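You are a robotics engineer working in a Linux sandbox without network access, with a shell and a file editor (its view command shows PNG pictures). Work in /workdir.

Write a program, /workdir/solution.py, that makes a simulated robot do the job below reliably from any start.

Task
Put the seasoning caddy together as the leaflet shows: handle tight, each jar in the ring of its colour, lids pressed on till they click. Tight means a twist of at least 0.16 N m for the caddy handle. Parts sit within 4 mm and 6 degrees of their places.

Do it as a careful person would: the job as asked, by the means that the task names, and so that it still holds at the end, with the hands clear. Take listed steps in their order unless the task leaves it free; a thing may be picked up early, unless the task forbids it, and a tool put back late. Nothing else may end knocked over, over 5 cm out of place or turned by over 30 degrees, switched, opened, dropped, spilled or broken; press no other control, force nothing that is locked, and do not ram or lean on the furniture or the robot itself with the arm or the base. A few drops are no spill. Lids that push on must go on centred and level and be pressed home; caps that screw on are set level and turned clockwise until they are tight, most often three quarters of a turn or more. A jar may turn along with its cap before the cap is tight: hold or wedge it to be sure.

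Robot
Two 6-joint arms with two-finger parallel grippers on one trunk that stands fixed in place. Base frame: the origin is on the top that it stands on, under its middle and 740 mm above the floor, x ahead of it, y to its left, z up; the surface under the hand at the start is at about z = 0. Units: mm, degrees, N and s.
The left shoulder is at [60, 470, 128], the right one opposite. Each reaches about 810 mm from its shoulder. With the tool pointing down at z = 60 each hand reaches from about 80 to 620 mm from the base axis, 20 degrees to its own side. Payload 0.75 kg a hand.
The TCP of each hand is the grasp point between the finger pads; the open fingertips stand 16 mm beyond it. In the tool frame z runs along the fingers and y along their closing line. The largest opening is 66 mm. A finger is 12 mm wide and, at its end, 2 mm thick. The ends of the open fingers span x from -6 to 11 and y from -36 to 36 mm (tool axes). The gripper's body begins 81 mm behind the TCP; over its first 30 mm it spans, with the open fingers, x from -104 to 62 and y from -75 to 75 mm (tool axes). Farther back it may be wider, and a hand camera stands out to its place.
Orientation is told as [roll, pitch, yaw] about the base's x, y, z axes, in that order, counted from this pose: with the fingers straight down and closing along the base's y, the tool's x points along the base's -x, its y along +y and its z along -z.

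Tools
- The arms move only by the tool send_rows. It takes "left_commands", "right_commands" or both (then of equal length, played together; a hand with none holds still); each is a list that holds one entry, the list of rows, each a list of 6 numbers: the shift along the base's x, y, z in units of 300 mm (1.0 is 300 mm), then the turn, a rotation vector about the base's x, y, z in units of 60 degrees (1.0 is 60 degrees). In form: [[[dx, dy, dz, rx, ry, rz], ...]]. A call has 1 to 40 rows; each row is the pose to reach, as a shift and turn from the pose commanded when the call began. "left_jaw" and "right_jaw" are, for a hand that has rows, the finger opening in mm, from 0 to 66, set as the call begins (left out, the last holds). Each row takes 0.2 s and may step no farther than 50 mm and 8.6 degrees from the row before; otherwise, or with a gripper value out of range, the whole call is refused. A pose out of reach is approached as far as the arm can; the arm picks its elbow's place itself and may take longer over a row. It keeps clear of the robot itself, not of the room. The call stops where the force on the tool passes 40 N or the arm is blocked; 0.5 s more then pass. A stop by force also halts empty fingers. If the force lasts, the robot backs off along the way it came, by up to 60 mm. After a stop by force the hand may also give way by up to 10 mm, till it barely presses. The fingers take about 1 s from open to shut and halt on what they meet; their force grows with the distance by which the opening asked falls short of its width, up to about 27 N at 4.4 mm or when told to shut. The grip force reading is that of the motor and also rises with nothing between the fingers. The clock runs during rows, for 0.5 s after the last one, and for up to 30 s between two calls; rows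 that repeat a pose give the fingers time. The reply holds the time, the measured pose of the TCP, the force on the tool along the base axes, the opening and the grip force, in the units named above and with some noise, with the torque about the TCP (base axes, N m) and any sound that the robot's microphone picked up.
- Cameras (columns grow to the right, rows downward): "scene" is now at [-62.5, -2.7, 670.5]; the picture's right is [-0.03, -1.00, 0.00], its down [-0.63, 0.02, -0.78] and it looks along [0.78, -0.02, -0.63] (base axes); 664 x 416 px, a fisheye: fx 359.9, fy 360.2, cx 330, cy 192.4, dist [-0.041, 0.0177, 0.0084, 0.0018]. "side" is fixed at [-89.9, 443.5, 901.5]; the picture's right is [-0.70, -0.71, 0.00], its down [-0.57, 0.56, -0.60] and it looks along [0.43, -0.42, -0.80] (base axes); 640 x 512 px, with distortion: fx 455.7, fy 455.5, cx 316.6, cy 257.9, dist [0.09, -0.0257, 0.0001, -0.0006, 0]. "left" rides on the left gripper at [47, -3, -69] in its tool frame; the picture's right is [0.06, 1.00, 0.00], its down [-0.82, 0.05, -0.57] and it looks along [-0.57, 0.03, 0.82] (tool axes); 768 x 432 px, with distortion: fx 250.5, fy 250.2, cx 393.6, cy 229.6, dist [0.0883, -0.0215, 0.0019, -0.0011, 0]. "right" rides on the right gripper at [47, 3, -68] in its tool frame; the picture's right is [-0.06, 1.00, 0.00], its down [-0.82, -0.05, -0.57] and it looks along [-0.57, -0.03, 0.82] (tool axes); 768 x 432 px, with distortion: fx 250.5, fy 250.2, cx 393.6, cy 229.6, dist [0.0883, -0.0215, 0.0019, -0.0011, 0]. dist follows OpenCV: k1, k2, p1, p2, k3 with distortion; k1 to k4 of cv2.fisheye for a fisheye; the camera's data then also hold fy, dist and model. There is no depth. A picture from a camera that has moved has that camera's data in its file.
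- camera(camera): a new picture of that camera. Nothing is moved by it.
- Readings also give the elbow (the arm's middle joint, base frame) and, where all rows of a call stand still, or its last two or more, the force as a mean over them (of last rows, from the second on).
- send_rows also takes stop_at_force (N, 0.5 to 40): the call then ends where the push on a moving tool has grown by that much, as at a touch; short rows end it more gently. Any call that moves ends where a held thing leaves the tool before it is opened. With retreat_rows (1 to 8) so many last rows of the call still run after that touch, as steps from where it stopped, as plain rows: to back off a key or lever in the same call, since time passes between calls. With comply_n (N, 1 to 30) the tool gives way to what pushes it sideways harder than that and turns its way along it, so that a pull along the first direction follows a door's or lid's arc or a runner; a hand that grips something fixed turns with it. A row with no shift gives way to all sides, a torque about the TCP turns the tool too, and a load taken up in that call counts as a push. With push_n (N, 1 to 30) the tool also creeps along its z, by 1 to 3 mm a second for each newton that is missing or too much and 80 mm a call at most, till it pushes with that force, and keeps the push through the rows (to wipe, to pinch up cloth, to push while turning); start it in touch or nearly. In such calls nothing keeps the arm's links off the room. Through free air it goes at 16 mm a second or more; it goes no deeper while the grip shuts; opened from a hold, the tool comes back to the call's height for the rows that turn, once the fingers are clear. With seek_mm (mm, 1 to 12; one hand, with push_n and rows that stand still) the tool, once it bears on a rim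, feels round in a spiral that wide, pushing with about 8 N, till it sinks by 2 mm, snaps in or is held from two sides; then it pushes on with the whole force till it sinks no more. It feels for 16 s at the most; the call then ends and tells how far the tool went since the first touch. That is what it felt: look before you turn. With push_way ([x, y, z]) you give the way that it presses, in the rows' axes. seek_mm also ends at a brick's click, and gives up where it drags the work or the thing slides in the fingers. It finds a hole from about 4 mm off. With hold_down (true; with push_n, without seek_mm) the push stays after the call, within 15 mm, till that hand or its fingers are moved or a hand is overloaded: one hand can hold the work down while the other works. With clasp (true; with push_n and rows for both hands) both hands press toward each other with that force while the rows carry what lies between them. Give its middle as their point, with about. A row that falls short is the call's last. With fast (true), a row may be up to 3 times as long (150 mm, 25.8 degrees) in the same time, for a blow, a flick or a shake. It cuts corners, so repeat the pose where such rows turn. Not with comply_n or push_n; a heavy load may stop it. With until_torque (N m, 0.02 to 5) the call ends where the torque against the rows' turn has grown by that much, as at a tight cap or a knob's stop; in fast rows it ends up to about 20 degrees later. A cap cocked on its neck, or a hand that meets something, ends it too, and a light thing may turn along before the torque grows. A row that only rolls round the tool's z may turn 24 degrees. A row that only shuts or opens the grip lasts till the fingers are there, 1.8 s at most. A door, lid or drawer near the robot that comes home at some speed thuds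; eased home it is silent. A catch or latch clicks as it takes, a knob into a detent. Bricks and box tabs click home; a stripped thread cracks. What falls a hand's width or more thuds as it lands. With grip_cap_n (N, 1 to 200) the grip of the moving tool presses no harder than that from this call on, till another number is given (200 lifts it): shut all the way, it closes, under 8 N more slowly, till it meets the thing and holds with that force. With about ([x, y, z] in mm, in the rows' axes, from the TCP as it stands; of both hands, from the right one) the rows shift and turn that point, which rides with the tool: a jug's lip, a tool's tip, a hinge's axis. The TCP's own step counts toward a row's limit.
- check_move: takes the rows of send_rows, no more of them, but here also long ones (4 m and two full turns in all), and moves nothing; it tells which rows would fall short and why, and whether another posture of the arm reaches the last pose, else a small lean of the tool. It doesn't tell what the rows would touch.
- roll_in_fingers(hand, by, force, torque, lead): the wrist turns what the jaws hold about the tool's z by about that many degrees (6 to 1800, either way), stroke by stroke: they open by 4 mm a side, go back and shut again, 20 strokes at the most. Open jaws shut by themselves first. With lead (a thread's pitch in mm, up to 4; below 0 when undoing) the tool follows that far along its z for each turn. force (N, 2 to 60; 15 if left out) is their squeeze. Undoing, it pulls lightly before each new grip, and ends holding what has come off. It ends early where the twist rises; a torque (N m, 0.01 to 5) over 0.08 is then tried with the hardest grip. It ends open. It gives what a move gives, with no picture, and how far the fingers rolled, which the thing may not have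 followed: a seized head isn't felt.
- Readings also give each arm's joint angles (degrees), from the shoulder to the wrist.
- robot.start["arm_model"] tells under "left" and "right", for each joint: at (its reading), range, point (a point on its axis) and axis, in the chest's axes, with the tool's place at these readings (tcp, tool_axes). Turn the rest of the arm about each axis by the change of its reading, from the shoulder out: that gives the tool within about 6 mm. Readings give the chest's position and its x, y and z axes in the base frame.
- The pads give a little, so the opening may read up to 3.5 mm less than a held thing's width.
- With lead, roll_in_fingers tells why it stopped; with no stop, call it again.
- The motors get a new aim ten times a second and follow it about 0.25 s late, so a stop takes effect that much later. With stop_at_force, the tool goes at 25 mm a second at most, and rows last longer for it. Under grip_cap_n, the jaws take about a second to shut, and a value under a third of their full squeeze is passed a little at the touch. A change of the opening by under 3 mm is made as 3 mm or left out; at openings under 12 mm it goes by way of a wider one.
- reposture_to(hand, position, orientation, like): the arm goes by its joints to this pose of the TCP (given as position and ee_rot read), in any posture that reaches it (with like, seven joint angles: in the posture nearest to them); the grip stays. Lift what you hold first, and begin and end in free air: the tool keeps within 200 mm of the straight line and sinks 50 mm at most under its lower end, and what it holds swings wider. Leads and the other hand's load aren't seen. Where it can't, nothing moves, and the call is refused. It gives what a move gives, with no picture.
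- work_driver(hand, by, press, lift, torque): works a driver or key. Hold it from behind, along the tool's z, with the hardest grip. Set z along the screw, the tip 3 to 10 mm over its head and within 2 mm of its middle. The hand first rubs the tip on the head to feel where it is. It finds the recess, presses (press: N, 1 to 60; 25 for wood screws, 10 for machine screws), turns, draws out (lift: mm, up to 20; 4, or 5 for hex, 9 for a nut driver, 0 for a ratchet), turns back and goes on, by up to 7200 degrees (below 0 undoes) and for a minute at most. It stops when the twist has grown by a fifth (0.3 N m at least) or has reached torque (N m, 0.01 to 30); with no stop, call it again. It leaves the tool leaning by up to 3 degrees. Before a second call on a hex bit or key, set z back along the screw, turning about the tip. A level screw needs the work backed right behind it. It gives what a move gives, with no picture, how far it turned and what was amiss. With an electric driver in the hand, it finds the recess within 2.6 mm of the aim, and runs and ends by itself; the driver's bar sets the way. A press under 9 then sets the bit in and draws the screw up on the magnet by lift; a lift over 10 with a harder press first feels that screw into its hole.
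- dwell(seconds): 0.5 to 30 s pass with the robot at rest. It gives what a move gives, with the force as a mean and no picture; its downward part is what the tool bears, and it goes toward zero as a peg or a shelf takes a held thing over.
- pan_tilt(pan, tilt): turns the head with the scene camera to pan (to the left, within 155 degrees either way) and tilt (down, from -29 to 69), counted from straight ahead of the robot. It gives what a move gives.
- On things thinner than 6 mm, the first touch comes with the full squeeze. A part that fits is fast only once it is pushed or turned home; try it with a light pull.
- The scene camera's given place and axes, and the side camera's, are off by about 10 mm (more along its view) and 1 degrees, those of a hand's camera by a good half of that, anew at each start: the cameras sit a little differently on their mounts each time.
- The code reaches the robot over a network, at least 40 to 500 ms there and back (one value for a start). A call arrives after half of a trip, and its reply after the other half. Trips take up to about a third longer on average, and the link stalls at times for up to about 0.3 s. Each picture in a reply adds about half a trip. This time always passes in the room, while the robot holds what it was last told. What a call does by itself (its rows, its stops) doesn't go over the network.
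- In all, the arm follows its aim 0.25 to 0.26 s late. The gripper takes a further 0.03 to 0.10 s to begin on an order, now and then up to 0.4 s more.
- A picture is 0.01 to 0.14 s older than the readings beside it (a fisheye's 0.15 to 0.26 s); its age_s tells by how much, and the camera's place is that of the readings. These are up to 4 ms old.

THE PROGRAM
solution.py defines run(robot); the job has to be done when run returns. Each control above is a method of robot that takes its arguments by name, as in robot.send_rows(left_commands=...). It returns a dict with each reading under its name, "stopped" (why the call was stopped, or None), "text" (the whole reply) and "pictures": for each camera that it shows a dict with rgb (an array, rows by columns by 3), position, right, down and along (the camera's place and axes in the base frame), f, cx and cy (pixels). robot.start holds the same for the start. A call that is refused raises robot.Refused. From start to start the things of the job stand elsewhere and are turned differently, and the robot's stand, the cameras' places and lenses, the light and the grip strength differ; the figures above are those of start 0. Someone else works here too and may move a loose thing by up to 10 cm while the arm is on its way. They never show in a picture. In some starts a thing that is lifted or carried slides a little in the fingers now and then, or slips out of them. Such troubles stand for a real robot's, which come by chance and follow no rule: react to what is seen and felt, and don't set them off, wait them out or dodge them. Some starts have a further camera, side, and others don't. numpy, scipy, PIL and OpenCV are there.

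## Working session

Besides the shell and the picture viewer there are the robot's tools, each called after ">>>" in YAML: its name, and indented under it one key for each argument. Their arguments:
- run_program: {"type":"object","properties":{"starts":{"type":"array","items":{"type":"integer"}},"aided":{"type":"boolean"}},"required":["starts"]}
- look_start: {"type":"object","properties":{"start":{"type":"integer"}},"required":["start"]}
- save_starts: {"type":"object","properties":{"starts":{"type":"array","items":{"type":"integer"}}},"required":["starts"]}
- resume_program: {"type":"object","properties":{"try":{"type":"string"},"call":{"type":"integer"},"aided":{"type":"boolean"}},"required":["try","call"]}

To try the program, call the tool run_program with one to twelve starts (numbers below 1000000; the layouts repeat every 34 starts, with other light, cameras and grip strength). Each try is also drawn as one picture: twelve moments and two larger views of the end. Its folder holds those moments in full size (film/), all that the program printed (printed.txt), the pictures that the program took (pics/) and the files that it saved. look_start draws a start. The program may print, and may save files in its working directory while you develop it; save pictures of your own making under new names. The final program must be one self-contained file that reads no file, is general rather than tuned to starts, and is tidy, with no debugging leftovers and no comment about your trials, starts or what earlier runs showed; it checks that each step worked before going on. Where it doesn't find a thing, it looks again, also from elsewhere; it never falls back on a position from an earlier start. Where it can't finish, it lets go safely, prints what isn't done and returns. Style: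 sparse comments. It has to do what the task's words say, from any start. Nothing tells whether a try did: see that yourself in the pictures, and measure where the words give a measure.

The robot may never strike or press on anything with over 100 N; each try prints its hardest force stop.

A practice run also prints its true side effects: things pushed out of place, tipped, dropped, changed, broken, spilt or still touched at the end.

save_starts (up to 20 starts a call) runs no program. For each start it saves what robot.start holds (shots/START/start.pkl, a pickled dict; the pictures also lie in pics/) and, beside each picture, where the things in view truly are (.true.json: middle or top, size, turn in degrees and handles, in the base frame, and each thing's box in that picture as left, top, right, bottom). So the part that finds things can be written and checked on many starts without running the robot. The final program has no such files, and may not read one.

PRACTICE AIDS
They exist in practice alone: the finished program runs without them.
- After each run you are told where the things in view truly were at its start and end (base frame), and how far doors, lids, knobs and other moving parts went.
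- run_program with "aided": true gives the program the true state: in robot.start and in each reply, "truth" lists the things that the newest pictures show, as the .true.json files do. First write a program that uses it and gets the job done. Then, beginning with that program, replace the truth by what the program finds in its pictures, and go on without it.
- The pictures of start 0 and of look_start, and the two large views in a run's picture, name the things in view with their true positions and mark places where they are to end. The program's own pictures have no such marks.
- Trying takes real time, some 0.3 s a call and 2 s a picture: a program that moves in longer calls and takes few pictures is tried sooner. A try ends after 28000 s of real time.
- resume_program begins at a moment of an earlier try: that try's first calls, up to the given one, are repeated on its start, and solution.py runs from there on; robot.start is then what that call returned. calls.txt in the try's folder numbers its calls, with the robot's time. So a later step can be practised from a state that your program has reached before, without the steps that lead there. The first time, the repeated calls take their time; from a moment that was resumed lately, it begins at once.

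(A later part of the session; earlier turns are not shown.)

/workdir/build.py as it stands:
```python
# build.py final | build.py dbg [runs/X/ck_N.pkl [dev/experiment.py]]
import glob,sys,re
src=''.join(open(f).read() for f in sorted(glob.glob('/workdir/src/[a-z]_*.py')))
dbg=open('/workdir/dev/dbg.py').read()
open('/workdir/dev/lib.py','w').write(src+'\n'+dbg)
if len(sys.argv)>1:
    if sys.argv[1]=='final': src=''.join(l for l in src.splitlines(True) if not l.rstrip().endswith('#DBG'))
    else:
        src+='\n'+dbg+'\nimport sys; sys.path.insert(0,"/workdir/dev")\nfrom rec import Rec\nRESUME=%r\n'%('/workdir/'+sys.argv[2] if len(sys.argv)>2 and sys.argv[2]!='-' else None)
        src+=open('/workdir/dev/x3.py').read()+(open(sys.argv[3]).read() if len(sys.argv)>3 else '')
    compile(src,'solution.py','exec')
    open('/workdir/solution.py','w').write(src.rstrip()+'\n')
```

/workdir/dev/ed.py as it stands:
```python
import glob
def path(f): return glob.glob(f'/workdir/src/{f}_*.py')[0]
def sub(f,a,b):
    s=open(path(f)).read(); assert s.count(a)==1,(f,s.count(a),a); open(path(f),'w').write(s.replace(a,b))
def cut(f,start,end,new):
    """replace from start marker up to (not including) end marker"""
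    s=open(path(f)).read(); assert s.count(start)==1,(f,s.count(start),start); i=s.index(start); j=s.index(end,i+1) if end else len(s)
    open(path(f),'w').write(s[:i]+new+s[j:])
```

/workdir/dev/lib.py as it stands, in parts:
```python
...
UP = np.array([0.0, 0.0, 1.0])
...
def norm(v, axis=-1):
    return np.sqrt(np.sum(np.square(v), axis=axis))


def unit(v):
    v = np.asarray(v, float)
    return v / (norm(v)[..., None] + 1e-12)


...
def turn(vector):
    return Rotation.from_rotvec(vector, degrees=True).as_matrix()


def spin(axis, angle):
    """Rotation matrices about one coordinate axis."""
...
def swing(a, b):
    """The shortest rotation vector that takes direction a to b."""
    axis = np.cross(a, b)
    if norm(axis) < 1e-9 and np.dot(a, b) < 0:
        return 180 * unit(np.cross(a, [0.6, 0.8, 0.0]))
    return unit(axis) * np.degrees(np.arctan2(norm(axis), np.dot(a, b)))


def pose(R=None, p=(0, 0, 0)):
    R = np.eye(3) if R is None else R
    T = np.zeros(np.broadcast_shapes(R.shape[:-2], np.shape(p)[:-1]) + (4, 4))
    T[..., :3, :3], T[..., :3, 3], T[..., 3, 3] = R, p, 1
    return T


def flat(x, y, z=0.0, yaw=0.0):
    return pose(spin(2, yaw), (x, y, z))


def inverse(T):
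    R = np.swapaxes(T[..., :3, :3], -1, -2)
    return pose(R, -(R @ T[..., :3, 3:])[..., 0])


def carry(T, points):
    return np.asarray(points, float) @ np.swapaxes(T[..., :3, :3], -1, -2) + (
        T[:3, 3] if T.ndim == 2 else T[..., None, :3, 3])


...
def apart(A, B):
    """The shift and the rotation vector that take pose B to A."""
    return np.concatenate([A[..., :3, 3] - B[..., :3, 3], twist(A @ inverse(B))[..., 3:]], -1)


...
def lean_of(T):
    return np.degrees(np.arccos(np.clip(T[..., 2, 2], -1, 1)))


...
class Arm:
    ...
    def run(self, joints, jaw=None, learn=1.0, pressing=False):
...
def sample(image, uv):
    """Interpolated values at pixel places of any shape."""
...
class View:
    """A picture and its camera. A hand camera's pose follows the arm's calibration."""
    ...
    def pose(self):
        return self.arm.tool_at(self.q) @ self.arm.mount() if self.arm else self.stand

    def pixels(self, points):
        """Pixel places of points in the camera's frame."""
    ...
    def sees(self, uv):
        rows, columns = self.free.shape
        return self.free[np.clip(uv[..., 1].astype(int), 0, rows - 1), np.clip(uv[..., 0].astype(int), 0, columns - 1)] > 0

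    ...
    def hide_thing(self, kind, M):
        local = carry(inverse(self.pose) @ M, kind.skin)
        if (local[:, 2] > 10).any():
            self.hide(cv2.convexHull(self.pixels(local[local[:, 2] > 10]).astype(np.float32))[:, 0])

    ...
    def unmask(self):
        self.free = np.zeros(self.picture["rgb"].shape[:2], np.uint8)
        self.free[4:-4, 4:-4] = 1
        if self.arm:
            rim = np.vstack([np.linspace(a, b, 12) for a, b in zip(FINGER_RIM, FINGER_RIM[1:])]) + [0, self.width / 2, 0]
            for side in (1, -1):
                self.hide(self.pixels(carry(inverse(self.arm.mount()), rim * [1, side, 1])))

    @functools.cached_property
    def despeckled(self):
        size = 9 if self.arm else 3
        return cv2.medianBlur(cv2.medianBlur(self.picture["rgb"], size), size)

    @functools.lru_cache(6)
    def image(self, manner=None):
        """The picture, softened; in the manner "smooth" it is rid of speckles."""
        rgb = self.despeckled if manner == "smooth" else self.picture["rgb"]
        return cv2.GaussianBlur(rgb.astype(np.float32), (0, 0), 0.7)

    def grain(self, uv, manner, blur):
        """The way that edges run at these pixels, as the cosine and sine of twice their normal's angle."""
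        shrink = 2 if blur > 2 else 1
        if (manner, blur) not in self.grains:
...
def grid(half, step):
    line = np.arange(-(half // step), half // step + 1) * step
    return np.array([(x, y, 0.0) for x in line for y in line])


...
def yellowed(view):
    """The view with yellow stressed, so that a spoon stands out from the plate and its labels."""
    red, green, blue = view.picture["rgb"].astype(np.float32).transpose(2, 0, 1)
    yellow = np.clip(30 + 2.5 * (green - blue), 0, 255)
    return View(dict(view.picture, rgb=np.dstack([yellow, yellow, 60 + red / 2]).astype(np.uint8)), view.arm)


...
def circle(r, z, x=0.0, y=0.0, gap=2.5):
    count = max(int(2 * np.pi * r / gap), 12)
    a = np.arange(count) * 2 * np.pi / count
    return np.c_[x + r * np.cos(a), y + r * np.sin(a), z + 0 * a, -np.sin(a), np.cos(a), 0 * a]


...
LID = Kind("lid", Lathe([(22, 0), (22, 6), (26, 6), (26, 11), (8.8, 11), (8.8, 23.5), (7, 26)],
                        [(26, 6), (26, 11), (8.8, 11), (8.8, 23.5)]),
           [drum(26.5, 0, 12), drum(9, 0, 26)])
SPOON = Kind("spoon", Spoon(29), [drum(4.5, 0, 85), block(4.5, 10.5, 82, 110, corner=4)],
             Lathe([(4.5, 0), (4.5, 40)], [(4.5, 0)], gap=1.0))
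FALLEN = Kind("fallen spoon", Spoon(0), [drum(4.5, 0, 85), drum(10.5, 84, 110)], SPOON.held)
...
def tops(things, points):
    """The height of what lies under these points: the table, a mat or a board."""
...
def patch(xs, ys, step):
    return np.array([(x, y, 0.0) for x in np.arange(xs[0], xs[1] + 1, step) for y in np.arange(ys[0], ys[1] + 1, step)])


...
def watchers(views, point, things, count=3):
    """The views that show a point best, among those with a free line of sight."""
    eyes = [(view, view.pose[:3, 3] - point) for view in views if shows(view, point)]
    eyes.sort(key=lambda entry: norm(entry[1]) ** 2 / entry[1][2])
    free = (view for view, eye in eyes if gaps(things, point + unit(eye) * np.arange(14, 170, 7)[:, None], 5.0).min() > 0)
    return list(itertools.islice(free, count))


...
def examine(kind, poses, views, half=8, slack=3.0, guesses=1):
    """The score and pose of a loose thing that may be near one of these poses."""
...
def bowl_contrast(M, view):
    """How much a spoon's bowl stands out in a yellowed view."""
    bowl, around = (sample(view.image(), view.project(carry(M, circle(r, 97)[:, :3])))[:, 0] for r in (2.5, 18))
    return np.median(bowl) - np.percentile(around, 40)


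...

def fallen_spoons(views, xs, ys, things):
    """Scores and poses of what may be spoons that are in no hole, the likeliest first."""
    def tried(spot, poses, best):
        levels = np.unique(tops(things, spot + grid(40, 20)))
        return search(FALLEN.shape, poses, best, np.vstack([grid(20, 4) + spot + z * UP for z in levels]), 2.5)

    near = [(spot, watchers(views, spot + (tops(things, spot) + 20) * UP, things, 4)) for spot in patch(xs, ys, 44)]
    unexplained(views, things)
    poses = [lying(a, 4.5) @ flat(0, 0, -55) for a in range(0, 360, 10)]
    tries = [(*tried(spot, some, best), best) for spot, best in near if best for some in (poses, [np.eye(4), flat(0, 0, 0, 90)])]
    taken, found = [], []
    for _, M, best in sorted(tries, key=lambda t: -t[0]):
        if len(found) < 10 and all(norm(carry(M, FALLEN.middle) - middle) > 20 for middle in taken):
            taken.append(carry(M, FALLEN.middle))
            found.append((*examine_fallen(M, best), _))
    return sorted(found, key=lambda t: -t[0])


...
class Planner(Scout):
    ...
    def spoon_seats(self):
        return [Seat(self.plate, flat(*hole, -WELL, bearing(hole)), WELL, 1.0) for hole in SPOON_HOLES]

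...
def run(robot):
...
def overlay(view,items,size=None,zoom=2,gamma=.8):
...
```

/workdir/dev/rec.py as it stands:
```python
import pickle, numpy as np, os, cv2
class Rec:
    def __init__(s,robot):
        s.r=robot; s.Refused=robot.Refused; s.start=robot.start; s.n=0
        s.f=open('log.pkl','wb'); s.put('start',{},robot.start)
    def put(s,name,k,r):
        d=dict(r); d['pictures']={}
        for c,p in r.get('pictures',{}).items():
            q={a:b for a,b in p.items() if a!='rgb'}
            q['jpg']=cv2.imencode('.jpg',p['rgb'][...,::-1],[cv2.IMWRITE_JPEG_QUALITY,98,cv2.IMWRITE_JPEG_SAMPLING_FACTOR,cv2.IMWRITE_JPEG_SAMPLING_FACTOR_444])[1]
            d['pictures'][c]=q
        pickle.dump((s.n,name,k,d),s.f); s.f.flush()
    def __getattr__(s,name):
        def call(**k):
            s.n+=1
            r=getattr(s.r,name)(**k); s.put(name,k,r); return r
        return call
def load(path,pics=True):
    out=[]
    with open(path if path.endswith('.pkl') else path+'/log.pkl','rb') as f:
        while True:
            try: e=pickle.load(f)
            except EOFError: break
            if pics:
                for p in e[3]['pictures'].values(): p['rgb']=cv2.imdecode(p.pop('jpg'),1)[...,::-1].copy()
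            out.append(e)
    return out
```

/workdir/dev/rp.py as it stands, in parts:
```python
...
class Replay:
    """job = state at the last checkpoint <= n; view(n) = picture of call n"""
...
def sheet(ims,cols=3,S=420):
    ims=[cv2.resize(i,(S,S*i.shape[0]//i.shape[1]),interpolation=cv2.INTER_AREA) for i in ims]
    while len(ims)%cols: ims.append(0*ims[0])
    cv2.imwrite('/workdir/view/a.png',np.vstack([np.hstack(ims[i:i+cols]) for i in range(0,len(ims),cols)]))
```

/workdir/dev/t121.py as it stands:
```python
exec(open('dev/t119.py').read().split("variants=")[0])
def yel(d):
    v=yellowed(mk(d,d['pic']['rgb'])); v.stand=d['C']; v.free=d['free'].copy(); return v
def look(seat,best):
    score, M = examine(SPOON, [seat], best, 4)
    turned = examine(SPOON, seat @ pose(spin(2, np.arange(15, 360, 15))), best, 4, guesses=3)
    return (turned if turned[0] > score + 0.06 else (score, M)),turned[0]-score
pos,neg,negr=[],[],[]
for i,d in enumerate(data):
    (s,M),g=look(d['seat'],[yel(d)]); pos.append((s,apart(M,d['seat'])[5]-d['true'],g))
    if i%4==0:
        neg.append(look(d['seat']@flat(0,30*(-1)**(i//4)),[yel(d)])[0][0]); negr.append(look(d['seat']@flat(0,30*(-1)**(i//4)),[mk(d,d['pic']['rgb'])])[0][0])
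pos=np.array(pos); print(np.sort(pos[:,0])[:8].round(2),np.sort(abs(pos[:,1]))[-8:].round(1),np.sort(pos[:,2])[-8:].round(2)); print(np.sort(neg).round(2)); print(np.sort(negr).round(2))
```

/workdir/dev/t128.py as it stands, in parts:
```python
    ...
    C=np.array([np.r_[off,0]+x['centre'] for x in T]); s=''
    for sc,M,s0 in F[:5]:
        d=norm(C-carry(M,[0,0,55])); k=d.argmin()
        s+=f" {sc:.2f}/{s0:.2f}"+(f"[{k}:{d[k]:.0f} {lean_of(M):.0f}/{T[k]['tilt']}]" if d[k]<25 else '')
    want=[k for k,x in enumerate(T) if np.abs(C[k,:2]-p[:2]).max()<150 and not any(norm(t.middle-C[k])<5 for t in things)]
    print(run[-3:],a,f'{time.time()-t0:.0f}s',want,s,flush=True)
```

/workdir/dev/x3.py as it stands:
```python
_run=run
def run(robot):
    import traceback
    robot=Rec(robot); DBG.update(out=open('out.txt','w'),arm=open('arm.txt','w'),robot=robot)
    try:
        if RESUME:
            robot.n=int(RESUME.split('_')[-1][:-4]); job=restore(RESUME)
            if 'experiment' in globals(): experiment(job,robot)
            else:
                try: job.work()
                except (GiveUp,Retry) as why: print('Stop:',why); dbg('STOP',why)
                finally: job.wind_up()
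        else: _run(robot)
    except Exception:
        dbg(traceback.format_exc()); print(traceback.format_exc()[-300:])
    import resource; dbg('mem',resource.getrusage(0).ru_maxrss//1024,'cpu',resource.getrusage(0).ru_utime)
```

View /workdir/view/a.png

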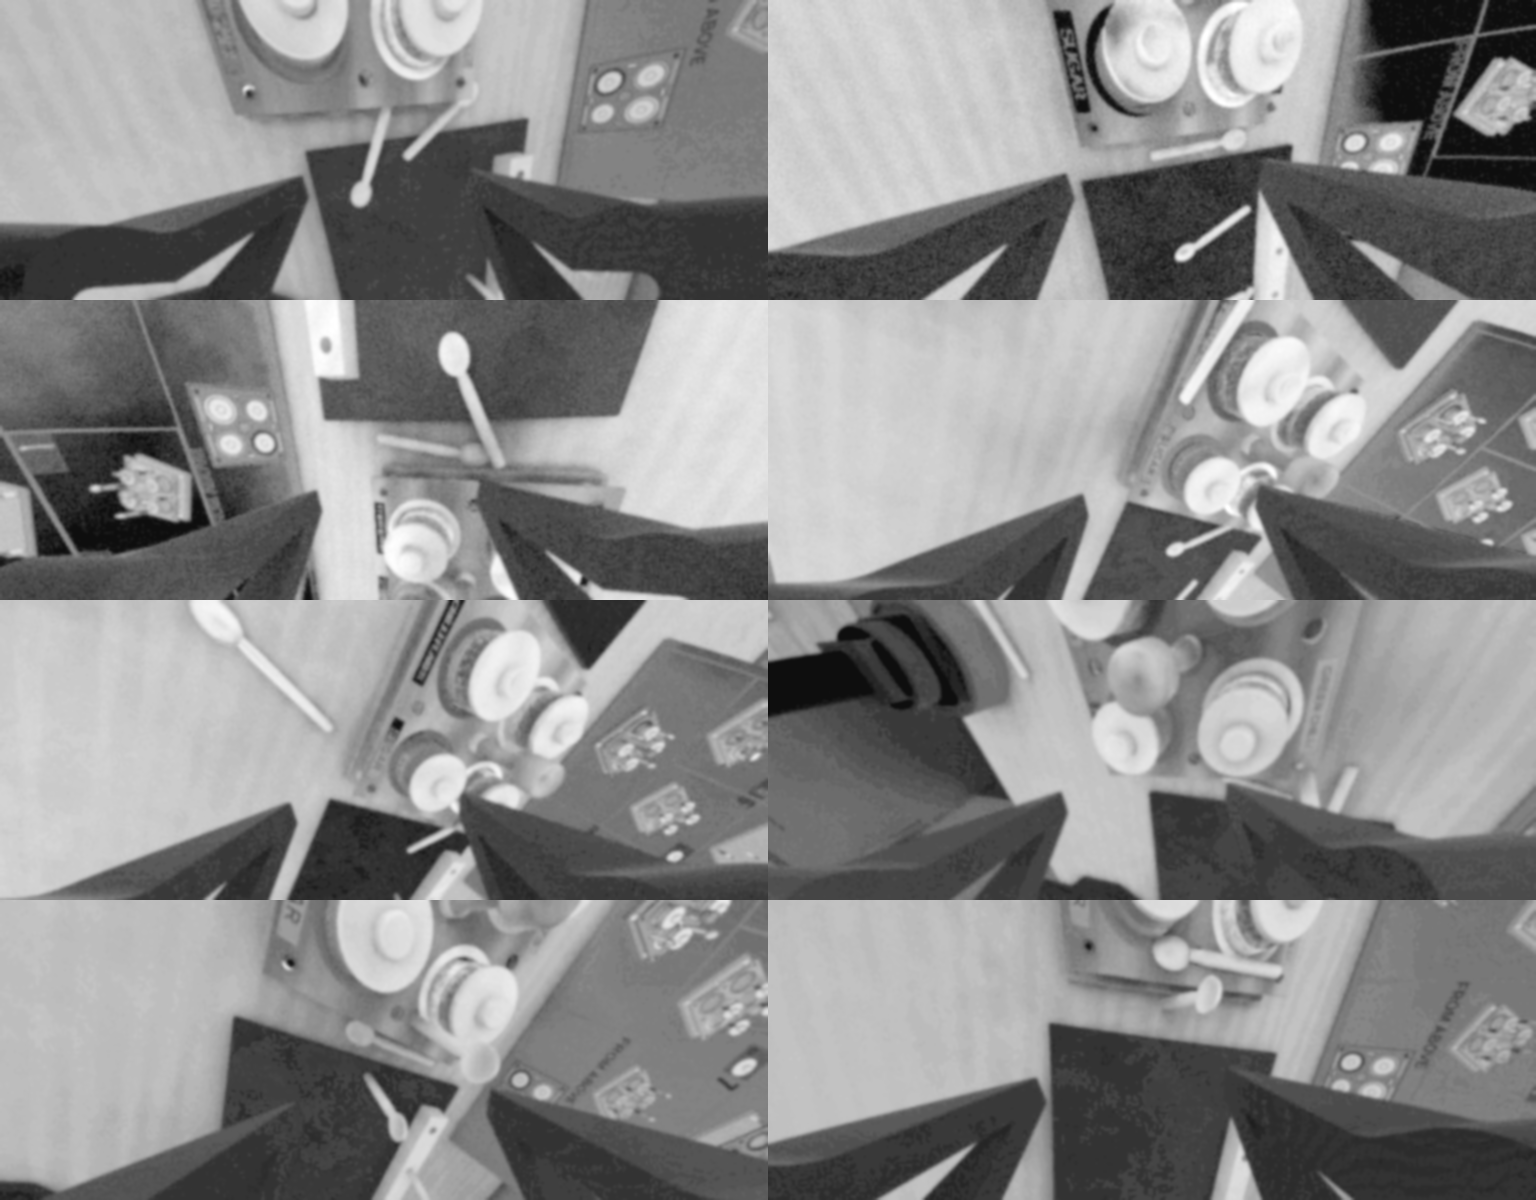

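```bash
cd /workdir && cat > dev/e47.py <<'E'
from ed import *
sub('c','''    @functools.lru_cache(6)
    def image(''','''    @functools.cached_property
    def yellowness(self):
        return cv2.GaussianBlur(np.log(np.maximum(self.image()[..., 1] - self.image()[..., 2], 0) + 15), (0, 0), 1)

    @functools.lru_cache(6)
    def image(''')
cut('h','def fallen_spoons(',None,'''# pairs of points in and just out of a spoon's outline: along it from its middle, and aside
SPOON_PROBES = np.array([[(z, 0), (z, 8.5)] for z in range(-49, 25, 9)] + [[(z, y), (z, 15)] for z, y in ((36, 2), (41, 7), (46, 5))]
                        + [[(-51, 0), (-60, 0)], [(50, 0), (60, 0)]], np.float32)


def spoon_score(ends, views):
    """How much a spoon between these pairs of ends stands out as yellower than what lies on both its sides."""
    score, seen = 0.0, 0.3
    for view in views:
        local = carry(inverse(view.pose), ends).astype(np.float32)[:, None, None, None]
        middle, axis = local.mean(-2), unit(local[..., 1, :] - local[..., 0, :])
        aside = unit(np.cross(axis, middle)) * np.float32([1, -1])[:, None, None, None]
        uv = view.pixels(middle + SPOON_PROBES[..., :1] * axis + SPOON_PROBES[..., 1:] * aside)
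        rise, shown = -np.diff(sample(view.yellowness, uv))[..., 0].max(1) * 1, view.sees(uv).all((1, 3))
        score, seen = score + np.mean(shown * np.tanh(rise / 0.12).clip(-0.3), 1), seen + shown.mean(1)
    return score / seen


def settle_spoon(ends, views):
    """The best score and ends of a spoon, bred from these guesses."""
    dice = np.random.default_rng(0)
    for jitter in (3, 2, 2, 1.5, 1, 1, 0.5, 0.5):
        score = spoon_score(ends, views)
        best = ends[np.argsort(-score)[:30]]
        a, b, c = best[dice.integers(30, size=(3, 400))]
        ends = np.concatenate([best, a + 0.5 * (b - c) + dice.normal(0, jitter, a.shape)])
    return score.max(), best[0].mean(0) + np.outer([-55, 55], unit(best[0, 1] - best[0, 0]))


def fallen_spoons(views, xs, ys, things):
    """Scores and ends of what may be spoons that are in no hole, the likeliest first."""
    for view, thing in itertools.product(views, things):
        if thing.kind in (LID, SPOON):
            view.hide_thing(thing.kind, thing.pose)
    ways = np.array([np.outer([-55, 55], way) + 4.5 * UP for way in circle(1, 0, gap=0.1)[:, :3]] + [[0 * UP, 110 * UP]])
    tries, taken, found = [], [], []
    for spot in patch(xs, ys, 44):
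        spots = spot + grid(20, 4)
        ends = (ways + (spots + tops(things, spots)[:, None] * UP)[:, None, None]).reshape(-1, 2, 3)
        for view in watchers(views, spot + 25 * UP, [], 3):
            score = spoon_score(ends, [view])
            tries.append((score.max(), ends[score.argmax()], view.pose[:3, 3]))
    for _, ends, eye in sorted(tries, key=lambda t: -t[0]):
        if len(found) < 10 and all(norm(ends - other).max() > 20 for other in taken):
            taken.append(ends)
            depths = 0.92 + grid(0.28, 0.02)[:, :2, None]
            found.append((*settle_spoon(eye + (ends - eye) * depths, watchers(views, ends.mean(0), [], 6) or views), _))
    return sorted(found, key=lambda t: -t[0])


''')
sub('h',"-np.diff(sample(view.yellowness, uv))[..., 0].max(1) * 1,","-np.diff(sample(view.yellowness, uv))[..., 0].max(1),")
E
cd dev && python3 e47.py && cd .. && python3 build.py && python3 - <<'E'
s=open('dev/t128.py').read()
s=s.replace("d=norm(C-carry(M,[0,0,55]))","d=norm(C-M.mean(0))").replace("{lean_of(M):.0f}","{np.degrees(np.arccos((M[1,2]-M[0,2])/110)):.0f}")
s=s.replace("""    print(run[-3:],a,f'{time.time()-t0:.0f}s',want,""","""    want=' '.join(f"{k}x{len(watchers(views,C[k],[],3))}" for k in want)
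    print(run[-3:],a,f'{time.time()-t0:.0f}s','<'+want+'>',""")
open('dev/t128.py','w').write(s)
E
(OMP_NUM_THREADS=1 python3 dev/t128.py 0 > /tmp/o0 & OMP_NUM_THREADS=1 python3 dev/t128.py 1 > /tmp/o1; wait); sort /tmp/o0 /tmp/o1 | sed 's/0\././g'
```

```text
240 621 3s <3x2>  .88/.58[3:3 2/1] .86/.76[3:4 0/1] .77/.46 .67/.62 .66/.33
240 638 3s <2x1 3x3>  .79/.69[3:12 5/0] .77/.76 .74/.68[3:4 9/0] .74/.69 .72/.58
240 655 3s <1x3 2x1 3x2>  .77/.76[3:18 6/0] .77/.77 .74/.69 .70/.61[3:11 175/0] .51/.57
240 671 3s <0x2 1x1 2x3>  .90/.74[0:10 107/96] .85/.48[2:2 101/98] .83/.75[2:4 94/98] .82/.62[0:11 71/96] .64/.49
241 572 3s <3x3>  .85/.74[3:3 2/0] .85/.45[3:4 2/0] .73/.58 .65/.61 .61/.44
241 588 3s <>  .60/.44 .60/.41 .50/.31 .50/.32[1:15 12/0] .44/.32
243 589 3s <3x3>  .91/.77[3:5 95/90] .75/.64 .70/.51 .64/.54 .49/.60
243 605 3s <2x3 3x3>  .90/.77[3:8 90/90] .89/.75[2:12 101/90] .78/.58 .75/.63[3:16 87/90] .73/.64[2:6 95/90]
243 621 3s <1x3 3x2>  .91/.77[1:1 92/90] .90/.69[1:3 87/90] .87/.77[3:8 92/90] .86/.68[2:9 95/90] .74/.67
243 638 2s <0x2>  .87/.77[1:4 93/90] .87/.77[0:5 90/90] .83/.58 .81/.52 .80/.72
245 568 2s <3x3>  .90/.76[3:3 87/88] .74/.62[3:22 92/88] .72/.67[3:24 101/88] .71/.56 .70/.47
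245 587 3s <>  .70/.38 .50/.28[2:16 5/0] .48/.32 .45/.36 .39/.30[2:23 82/0]
245 603 3s <1x3 3x1>  .85/.76[1:4 95/90] .80/.53[3:11 108/88] .77/.77 .75/.64[3:24 104/88] .75/.58
245 619 2s <0x3 1x0 3x3>  .91/.77[3:4 91/90] .89/.66[0:3 94/90] .84/.67[0:6 83/90] .65/.60 .59/.61
246 624 3s <3x3>  .91/.77[3:6 88/90] .91/.53[3:2 87/90] .73/.55[3:14 102/90] .64/.54 .63/.56
246 667 3s <2x2 3x3>  .90/.77[3:2 90/90] .85/.77[2:7 87/90] .77/.57 .71/.53 .70/.70
247 608 2s <3x3>  .81/.77[3:3 4/0] .73/.51 .71/.53 .67/.59 .59/.48
247 624 2s <2x2 3x3>  .90/.77[3:2 1/0] .90/.77[3:2 0/0] .86/.77[2:4 91/90] .74/.71 .73/.49
247 641 3s <2x1 3x1>  .74/.58 .74/.47[2:18 52/90] .67/.63 .53/.46 .49/.46[1:14 9/1]
247 659 3s <0x1 2x2 3x3>  .87/.74[3:2 4/0] .86/.76[3:2 4/0] .84/.75[2:7 90/90] .76/.69 .74/.63[2:19 86/90]
249 613 3s <3x0>  .65/.33[3:5 20/14] .63/.48[3:7 20/14] .53/.28 .46/.64[3:21 17/14] .43/.28
249 630 3s <2x3>  .91/.77[2:3 92/90] .72/.64 .69/.71 .68/.53 .59/.53
249 646 3s <1x3 2x2>  .91/.77[1:2 90/90] .89/.64 .85/.77[2:10 96/90] .85/.73[3:2 91/90] .82/.77[3:3 90/90]
249 663 2s <0x0 2x2>  .83/.75[2:6 93/90] .75/.61[0:19 130/90] .72/.54 .71/.68 .70/.62
252 687 3s <3x3>  .90/.77[3:8 3/0] .88/.44[3:6 1/0] .69/.41 .69/.40 .55/.53
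252 704 3s <2x2 3x3>  .91/.71[3:4 2/0] .91/.77[3:4 2/0] .72/.40 .71/.41 .69/.60[2:6 14/0]
252 720 2s <1x3>  .87/.55[1:6 65/63] .87/.73[1:1 117/63] .87/.57[1:1 117/63] .85/.64[1:17 64/63] .83/.73[1:7 55/63]
252 736 2s <0x3 1x2>  .88/.76[0:2 90/90] .81/.57[1:7 116/63] .77/.75[1:8 69/63] .73/.67 .72/.53
256 568 3s <3x3>  .91/.77[3:2 94/90] .74/.61 .68/.57[3:19 100/90] .47/.42 .45/.54
256 585 2s <2x1>  .87/.77[3:1 92/90] .83/.57[3:6 84/90] .82/.75[2:10 3/0] .78/.54 .69/.55
256 601 2s <2x0 3x2>  .87/.77[3:3 95/90] .73/.63 .72/.50 .66/.65 .66/.42
256 619 3s <0x1 2x3>  .91/.77[2:4 99/90] .77/.77 .73/.64 .72/.61 .71/.59
258 628 3s <3x3>  .71/.36 .50/.47[3:16 15/1] .50/.53 .48/.55[3:18 15/1] .47/.38
258 666 3s <1x3 2x2>  .83/.72[2:2 93/90] .82/.65[2:6 87/90] .76/.58 .75/.55 .73/.49
261 579 3s <3x1>  .79/.54[3:10 72/90] .76/.74 .59/.51 .54/.31[0:16 6/0] .49/.42
261 595 3s <2x2 3x3>  .80/.76[3:5 98/90] .79/.63[3:5 91/90] .73/.57 .72/.51[2:5 4/1] .72/.66[2:3 2/1]
261 612 2s <1x3 2x3 3x3>  .86/.75[1:4 85/79] .86/.76[3:4 87/90] .85/.61[3:3 90/90] .81/.65[3:8 84/90] .80/.68
261 631 2s <2x0 3x2>  .84/.76[3:10 83/90] .76/.68 .75/.75 .74/.49[0:14 73/90] .69/.44
```

```bash
cd /workdir && python3 - <<'E'
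s=open('dev/t128.py').read()
s=s.replace("    print(run[-3:]","""    out.append((run,a,ns,[(sc,M,norm(C-M.mean(0)).min()) for sc,M,_ in F]))
    print(run[-3:]""")+"pickle.dump(out,open(f'/tmp/F{sys.argv[1]}.pkl','wb'))\n"
open('dev/t128.py','w').write(s)
E
(OMP_NUM_THREADS=1 python3 dev/t128.py 0 > /tmp/o0 & OMP_NUM_THREADS=1 python3 dev/t128.py 1 > /tmp/o1; wait)
cat > dev/t129.py <<'E'
from rp import *
import pickle
A=pickle.load(open('/tmp/F0.pkl','rb'))+pickle.load(open('/tmp/F1.pkl','rb'))
L=sorted([(sc,run,a,ns,M) for run,a,ns,F in A for sc,M,d in F if d>40],key=lambda t:-t[0]); ims=[]
for sc,run,a,ns,E in L[:12]:
    r=Replay(run); V=watchers([r.view(n) for n in ns],E.mean(0),[],3) or [r.view(ns[0])]
    M=pose(turn(swing(UP,unit(E[1]-E[0]))),E[0]); im=overlay(V[0],[(FALLEN.shape,M)],'auto')
    cv2.putText(im,f'{run[-3:]} {a} {sc:.2f} n{len(V)} z{E[0,2]:.0f},{E[1,2]:.0f}',(3,20),0,.7,(0,0,255),2); ims.append(im)
sheet(ims,4,340)
E
python3 dev/t129.py
```

```text
(no output)
```

View /workdir/view/a.png

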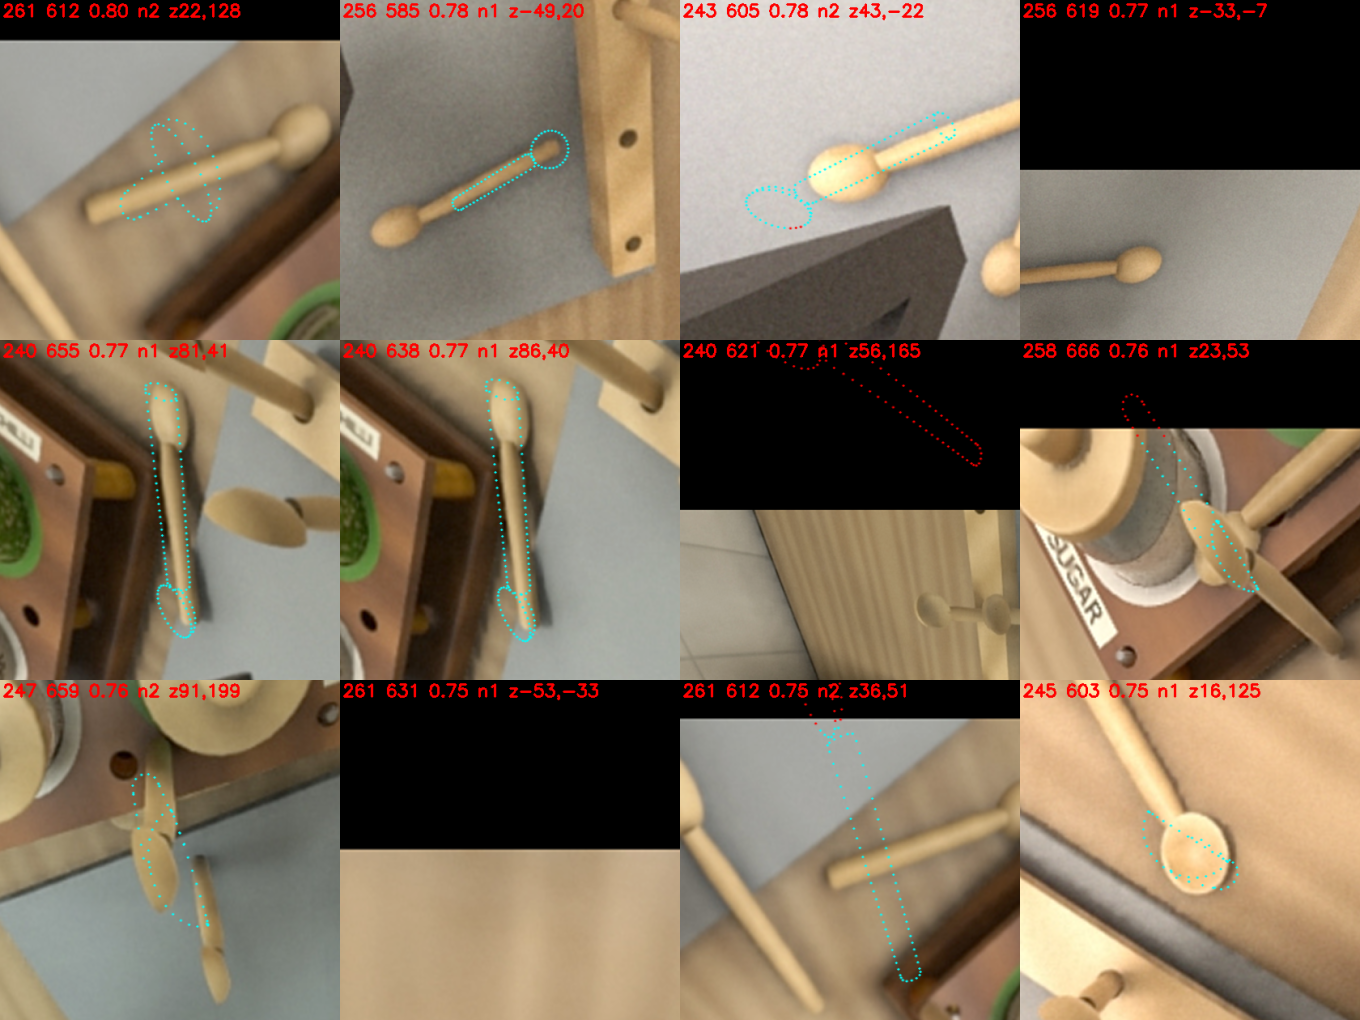

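```bash
cd /workdir && cat > dev/e48.py <<'E'
from ed import *
sub('h',"((36, 2), (41, 7), (46, 5))]","((37, 7), (41, 3), (45, 7))]")
sub('h',"np.tanh(rise / 0.12).clip(-0.3)","(rise / (np.abs(rise) + 0.07)).clip(-0.3)")
sub('h',"    return score / seen\n","    return score / seen + 0.02 * np.minimum(ends[..., 2].min(1) - 2, 0)\n")
cut('h','''    return score.max(), best[0].mean(0)''','def fallen_spoons','''    return score.max(), pose(turn(swing(UP, unit(best[0, 1] - best[0, 0]))), best[0].mean(0)) @ flat(*-FALLEN.middle)


def examine_spoon(M, views):
    """The score and pose of a spoon that is near a pose, either way round and at any turn."""
    turns = flat(*FALLEN.middle) @ pose(spin(2, np.arange(0, 360, 30)))
    found = [examine(FALLEN, M @ turns @ pose(spin(1, a)) @ flat(0, 0, z - 55), views, 2, guesses=2) for a in (0, 180) for z in (-8, -4, 0, 4, 8)]
    return max(found, key=lambda t: t[0] + 2 * spoon_score(carry(t[1], [0 * UP, 110 * UP])[None], views)[0])


''')
sub('h','"""The best score and ends of a spoon, bred from these guesses."""','"""The best score and pose of a spoon, bred from these guesses of its ends."""')
sub('h','Scores and ends of what may be','Scores and poses of what may be')
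E
cd dev && python3 e48.py && cd .. && python3 build.py && python3 - <<'E'
s=open('dev/t128.py').read()
a=s.index("    for sc,M,s0 in F[:5]:"); b=s.index("    want=[")
s=s[:a]+'''    done=[]
    for sc,M,s0 in F[:4]:
        c=carry(M,[0,0,55]); V=watchers(views,c,things,4)
        if len(V)<2 or any(norm(c-x)<20 for x in done): continue
        done.append(c)
        for VV in (V,[yellowed(v) for v in V])[:2]:
            e,N=examine_spoon(M,VV) if VV is V else examine(FALLEN,[N],VV,1)
            d=norm(C-carry(N,[0,0,55])); k=d.argmin()
            if VV is V: s+=f" | {sc:.2f} n{len(V)}"
            s+=f" e{e:.2f} r{spoon_score(carry(N,[0*UP,110*UP])[None],V)[0]:.2f}"+(f"[{k}:{d[k]:.0f} {lean_of(N):.0f}/{T[k]['tilt']}]" if d[k]<25 else '')
'''+s[b:]
s=s.replace("    out.append((run,a,ns,[(sc,M,norm(C-M.mean(0)).min()) for sc,M,_ in F]))\n","")
open('dev/t128.py','w').write(s)
E
(OMP_NUM_THREADS=1 python3 dev/t128.py 0 > /tmp/o0 & OMP_NUM_THREADS=1 python3 dev/t128.py 1 > /tmp/o1; wait); sort /tmp/o0 /tmp/o1 | sed 's/0\././g' | cut -c1-200
```

```text
240 621 3s <3x2>  | .77 n2 e.67 r.67[3:1 1/1] e.69 r.67[3:1 1/1]
240 638 3s <2x1 3x3>  | .70 n3 e.55 r.66[3:5 2/0] e.70 r.66[3:2 0/0]
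240 655 3s <1x3 2x1 3x2>  | .69 n2 e.43 r.68[3:17 5/0] e.46 r.67[3:17 6/0]
240 671 3s <0x2 1x1 2x3>  | .81 n3 e.59 r.74[0:3 100/96] e.57 r.73[0:1 97/96] | .73 n2 e.53 r.72[2:1 100/98] e.56 r.72[2:0 99/98]
241 572 4s <3x3>  | .73 n3 e.67 r.70[3:2 0/0] e.72 r.70[3:2 0/0] | .59 n2 e.15 r.46 e.16 r.47
241 588 3s <>  | .44 n2 e.13 r.17 e.12 r.15
243 589 5s <3x3>  | .86 n3 e.65 r.86[3:5 89/90] e.74 r.86[3:4 90/90] | .68 n3 e.42 r.61 e.43 r.57 | .63 n3 e.33 r.59 e.37 r.57 | .45 n2 e.14 r.30 e.15 r.29
243 605 4s <2x3 3x3>  | .85 n3 e.67 r.82[3:5 90/90] e.71 r.80[3:4 90/90] | .81 n3 e.58 r.75[2:8 99/90] e.64 r.68[2:5 95/90]
243 621 4s <1x3 3x2>  | .86 n3 e.64 r.85[1:3 90/90] e.72 r.85[1:3 90/90] | .82 n2 e.61 r.81[3:5 91/90] e.64 r.79[3:4 90/90] | .79 n2 e.62 r.74[2:6 93/90] e.64 r.70[2:5 90/90]
243 638 4s <0x2>  | .82 n2 e.69 r.82[1:3 89/90] e.71 r.82[1:3 89/90] | .76 n2 e.64 r.75[0:2 90/90] e.69 r.75[0:2 90/90] | .75 n2 e.57 r.73 e.57 r.73 | .68 n2 e.47 r.64 e.51 r.65
245 568 3s <3x3>  | .81 n3 e.64 r.80[3:2 89/88] e.67 r.79[3:1 89/88] | .60 n3 e.50 r.54 e.45 r.53
245 587 3s <>  | .68 n2 e.20 r.37 e.23 r.35 | .40 n2 e.29 r.32 e.23 r.33
245 603 4s <1x3 3x1>  | .71 n3 e.68 r.71[1:3 91/90] e.70 r.71[1:3 91/90] | .67 n2 e.43 r.67[3:6 76/88] e.52 r.60[3:3 77/88] | .66 n2 e.23 r.38 e.24 r.35
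245 619 4s <0x3 1x0 3x3>  | .82 n3 e.73 r.82[3:3 89/90] e.76 r.82[3:2 91/90] | .74 n3 e.60 r.71[0:1 89/90] e.66 r.70[0:1 89/90] | .66 n3 e.39 r.58[3:23 96/90] e.41 r.54[3:23 91/90]
246 624 4s <3x3>  | .87 n3 e.70 r.87[3:5 88/90] e.76 r.87[3:3 86/90] | .61 n3 e.35 r.52 e.35 r.53 | .59 n3 e.49 r.57 e.50 r.52
246 667 4s <2x2 3x3>  | .85 n3 e.70 r.85[3:2 89/90] e.75 r.85[3:1 90/90] | .81 n2 e.67 r.80[2:4 92/90] e.69 r.80[2:3 92/90] | .71 n3 e.30 r.33 e.27 r.33
247 608 4s <3x3>  | .70 n3 e.70 r.67[3:0 0/0] e.71 r.67[3:0 0/0] | .65 n2 e.29 r.55 e.27 r.56 | .55 n2 e.34 r.25 e.28 r.21
247 624 3s <2x2 3x3>  | .80 n3 e.67 r.76[3:1 0/0] e.71 r.76[3:1 0/0] | .73 n2 e.67 r.71[2:3 86/90] e.70 r.72[2:3 85/90]
247 641 4s <2x1 3x1>  | .62 n2 e.19 r.31 e.11 r.31 | .61 n2 e.22 r.20 e.25 r.21 | .48 n3 e.33 r.30 e.28 r.29
247 659 4s <0x1 2x2 3x3>  | .75 n3 e.62 r.69[3:2 0/0] e.68 r.69[3:2 0/0] | .70 n2 e.60 r.68[2:6 89/90] e.61 r.68[2:6 89/90] | .61 n2 e.45 r.53 e.46 r.54
249 613 3s <3x0>  | .44 n2 e.26 r.30 e.17 r.31 | .39 n2 e.19 r.18 e.24 r.14
249 630 3s <2x3>  | .84 n3 e.65 r.84[2:1 90/90] e.72 r.84[2:1 90/90] | .57 n3 e.35 r.32 e.37 r.38
249 646 4s <1x3 2x2>  | .85 n3 e.68 r.85[1:2 90/90] e.74 r.85[1:2 91/90] | .78 n2 e.60 r.77[2:6 102/90] e.62 r.76[2:7 102/90] | .74 n2 e.65 r.70[3:4 87/90] e.66 r.71[3:4 87/90]
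249 663 3s <0x0 2x2>  | .76 n2 e.60 r.73[2:4 91/90] e.65 r.75[2:3 91/90] | .63 n2 e.27 r.28 e.27 r.29
252 687 3s <3x3>  | .79 n3 e.68 r.73[3:2 1/0] e.73 r.73[3:2 1/0]
252 704 3s <2x2 3x3>  | .82 n3 e.72 r.77[3:2 0/0] e.78 r.77[3:2 0/0]
252 720 3s <1x3>  | .78 n3 e.66 r.78[1:1 63/63] e.66 r.78[1:1 63/63] | .75 n3 e.48 r.69 e.38 r.68
252 736 4s <0x3 1x2>  | .72 n3 e.64 r.69[0:1 90/90] e.64 r.70[0:0 90/90] | .70 n2 e.58 r.39[1:12 70/63] e.61 r.41[1:10 67/63] | .65 n2 e.43 r.53 e.49 r.53
256 568 5s <3x3>  | .85 n3 e.65 r.85[3:1 90/90] e.73 r.85[3:0 90/90] | .68 n3 e.44 r.59 e.45 r.56 | .55 n3 e.35 r.49 e.39 r.49 | .40 n3 e.13 r.15 e.10 r.11
256 585 4s <2x1>  | .80 n2 e.64 r.80[3:2 93/90] e.70 r.80[3:2 90/90] | .73 n2 e.49 r.59[2:3 179/0] e.55 r.59[2:0 179/0] | .55 n3 e.35 r.52 e.38 r.50
256 601 4s <2x0 3x2>  | .81 n2 e.61 r.80[3:2 92/90] e.68 r.80[3:1 90/90] | .67 n2 e.47 r.58 e.45 r.54 | .56 n2 e.31 r.45 e.35 r.38
256 619 4s <0x1 2x3>  | .84 n3 e.65 r.82[2:1 91/90] e.72 r.82[2:1 90/90] | .64 n3 e.47 r.60 e.48 r.59
258 628 4s <3x3>  | .42 n3 e.19 r.25[3:12 165/1] e.19 r.22[3:12 166/1] | .39 n3 e.17 r.31[3:15 163/1] e.18 r.31[3:15 163/1] | .38 n2 e.23 r.38 e.15 r.38
258 666 4s <1x3 2x2>  | .72 n2 e.62 r.68[2:3 91/90] e.65 r.68[2:2 90/90] | .62 n3 e.29 r.58 e.27 r.55
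261 579 3s <3x1>  | .49 n2 e.16 r.37 e.18 r.24
261 595 3s <2x2 3x3>  | .66 n3 e.38 r.63[3:4 95/90] e.48 r.64[3:3 90/90] | .60 n3 e.52 r.50[2:2 1/1] e.57 r.47[2:1 1/1]
261 612 3s <1x3 2x3 3x3>  | .76 n2 e.70 r.66[1:3 80/79] e.73 r.62[1:2 79/79] | .72 n3 e.55 r.70[3:1 91/90] e.58 r.68[3:1 89/90] | .71 n2 e.43 r.65 e.40 r.61
261 631 3s <2x0 3x2>  | .71 n2 e.53 r.68[3:5 81/90] e.63 r.67[3:4 81/90] | .66 n2 e.46 r.58 e.52 r.59
```

```bash
cd /workdir && cat dev/t119.py dev/t122.py; ls -la /tmp/spoons.pkl
```

```text
from rp import *
import pickle
data=pickle.load(open('/tmp/spoons.pkl','rb'))
def mk(d,rgb):
    v=View(dict(d['pic'],rgb=rgb)); v.stand=d['C']; v.free=d['free'].copy(); return v
def chan(rgb,w,gain,off): 
    s=np.clip(off+gain*(rgb.astype(np.float32)@np.float32(w)),0,255); return np.dstack([s]*3).astype(np.uint8)
def lda(d):
    v=mk(d,d['pic']['rgb']); rgb=v.image()
    M=d['seat']
    inside=sample(rgb,v.project(carry(M,np.array([(x,y,98) for x in(-1,1) for y in (-5,-2,0,2,5)],float))))
    around=sample(rgb,v.project(carry(M,np.vstack([circle(r,96)[:,:3] for r in (15,19)]))))
    c=np.median(inside,0)-around.mean(0)
    w=np.linalg.solve(np.cov(inside.T)+np.cov(around.T)+2*np.eye(3),c)
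    s=50+150*np.clip((d['pic']['rgb']-around.mean(0))@w/(c@w+1e-6),0,1.3)
    return np.dstack([s]*3).astype(np.uint8)
variants={'rgb':lambda d:d['pic']['rgb'],'g-b':lambda d:chan(d['pic']['rgb'],(0,1,-1),2.5,30),'rg-b':lambda d:chan(d['pic']['rgb'],(.5,.5,-1),2,20),'lda':lda}
res={}
for name,f in variants.items():
    out=[]
    for d in data:
        s,M=examine(SPOON,[d['seat']],[mk(d,f(d))],4); a=apart(M,d['seat']); out.append((s,a[5]-d['true']))
    out=np.array(out); res[name]=out
    print(name,'score min %.2f med %.2f'%(out[:,0].min(),np.median(out[:,0])),'rms %.2f'%np.sqrt(np.mean(out[:,1]**2)),'>3:',(abs(out[:,1])>3).sum(),np.sort(abs(out[:,1]))[-8:].round(1),flush=True)
for i,d in enumerate(data):
    if max(abs(r[i,1]) for r in res.values())>3.5: print(d['run'],d['n'],'true %.1f'%d['true'],carry(inverse(d['seat']),d['C'][:3,3]).round(),*['%s %.2f %.1f |'%(k,*r[i]) for k,r in res.items()])
exec(open('dev/t121.py').read().split("pos,neg,negr")[0])
def contrast(v,M):
    bowl,around=(sample(v.image(),v.project(carry(M,p)))[:,0] for p in (circle(2.5,98)[:,:3],circle(18,96)[:,:3]))
    return np.median(bowl)-np.percentile(around,40)
pos,neg,flip=[],[],[]
for i,d in enumerate(data):
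    v=yel(d); s,M=examine(SPOON,[d['seat']],[v],4); pos.append(contrast(v,M))
    if i%3==0:
        neg.append(contrast(v,look(d['seat']@flat(0,24*(-1)**(i//3)),[v])[0][1]))
        flip.append(look(d['seat']@flat(0,0,0,180),[v])[1])
print(np.sort(pos).round()[:20],np.median(pos)); print(np.sort(neg).round()); print(np.sort(flip).round(2))
-rw-r--r-- 1 agent agent 183297076 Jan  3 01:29 /tmp/spoons.pkl
```

```bash
cd /workdir && cat > dev/t130.py <<'E'
from rp import *
import pickle
data=pickle.load(open('/tmp/spoons.pkl','rb'))
def mk(d):
    v=View(d['pic']); v.stand=d['C']; v.free=d['free'].copy(); return v
def meas(seat,V):
    Y=[yellowed(v) for v in V]
    for y,v in zip(Y,V):
        if not v.arm: y.stand=v.stand; y.free=v.free
    s,M=examine(SPOON,[seat],Y,4); t=examine(SPOON,seat@pose(spin(2,np.arange(15,360,15))),Y,4,guesses=3)
    s,M=t if t[0]>s+.08 else (s,M)
    c=[bowl_contrast(M,y) for y in Y]
    return s,max(c),np.median(c),spoon_score(carry(M,[0*UP,110*UP])[None],V)[0],norm(apart(M,seat)[:3])
P=np.array([meas(d['seat'],[mk(d)]) for d in data[::2]])
print('pos',np.percentile(P,[0,2,10,50,100],axis=0).round(2))
D=pickle.load(open('/tmp/drops.pkl','rb')); N1=[];N3=[]
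for run,a,b,ns,p,T in D:
    r=Replay(run); j=r.job
    if norm(p[:2]-j.plate.pose[:2,3])>160: continue
    views=[r.view(n) for n in ns]
    for seat in j.spoon_seats():
        V=watchers(views,carry(seat.pose,108*UP),j.things,5)
        if len(V)>1: N3.append(meas(seat.pose,V))
        for v in V: N1.append(meas(seat.pose,[v]))
for N in (N1,N3): print(len(N),np.percentile(N,[50,80,90,95,100],axis=0).round(2)); print([n.round(2).tolist() for n in np.array(N) if n[0]>.4 and n[1]>30])
E
python3 dev/t130.py
```

```text
pos [[3.9000e-01 4.9340e+01 4.9340e+01 1.5000e-01 9.0000e-02]
 [5.0000e-01 5.3350e+01 5.3350e+01 2.1000e-01 1.0000e-01]
 [5.4000e-01 6.3540e+01 6.3540e+01 3.8000e-01 5.1000e-01]
 [6.0000e-01 8.8430e+01 8.8430e+01 4.6000e-01 1.2700e+00]
 [6.5000e-01 1.3194e+02 1.3194e+02 5.8000e-01 5.2100e+00]]
63 [[ 1.400e-01  1.410e+00  1.410e+00 -1.200e-01  1.550e+00]
 [ 2.200e-01  2.780e+01  2.780e+01 -6.000e-02  4.630e+00]
 [ 2.800e-01  5.093e+01  5.093e+01 -2.000e-02  5.700e+00]
 [ 3.000e-01  7.781e+01  7.781e+01  5.000e-02  6.950e+00]
 [ 4.500e-01  8.394e+01  8.394e+01  1.100e-01  9.460e+00]]
[[0.45, 36.33, 36.33, -0.13, 1.21]]
22 [[ 1.300e-01  5.025e+01  1.046e+01 -1.100e-01  1.610e+00]
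 [ 1.700e-01  8.214e+01  3.951e+01 -9.000e-02  2.190e+00]
 [ 2.200e-01  8.637e+01  4.084e+01 -4.000e-02  4.030e+00]
 [ 2.500e-01  9.307e+01  4.259e+01  1.000e-02  6.990e+00]
 [ 3.000e-01  9.548e+01  7.823e+01  1.000e-02  7.630e+00]]
[]
```

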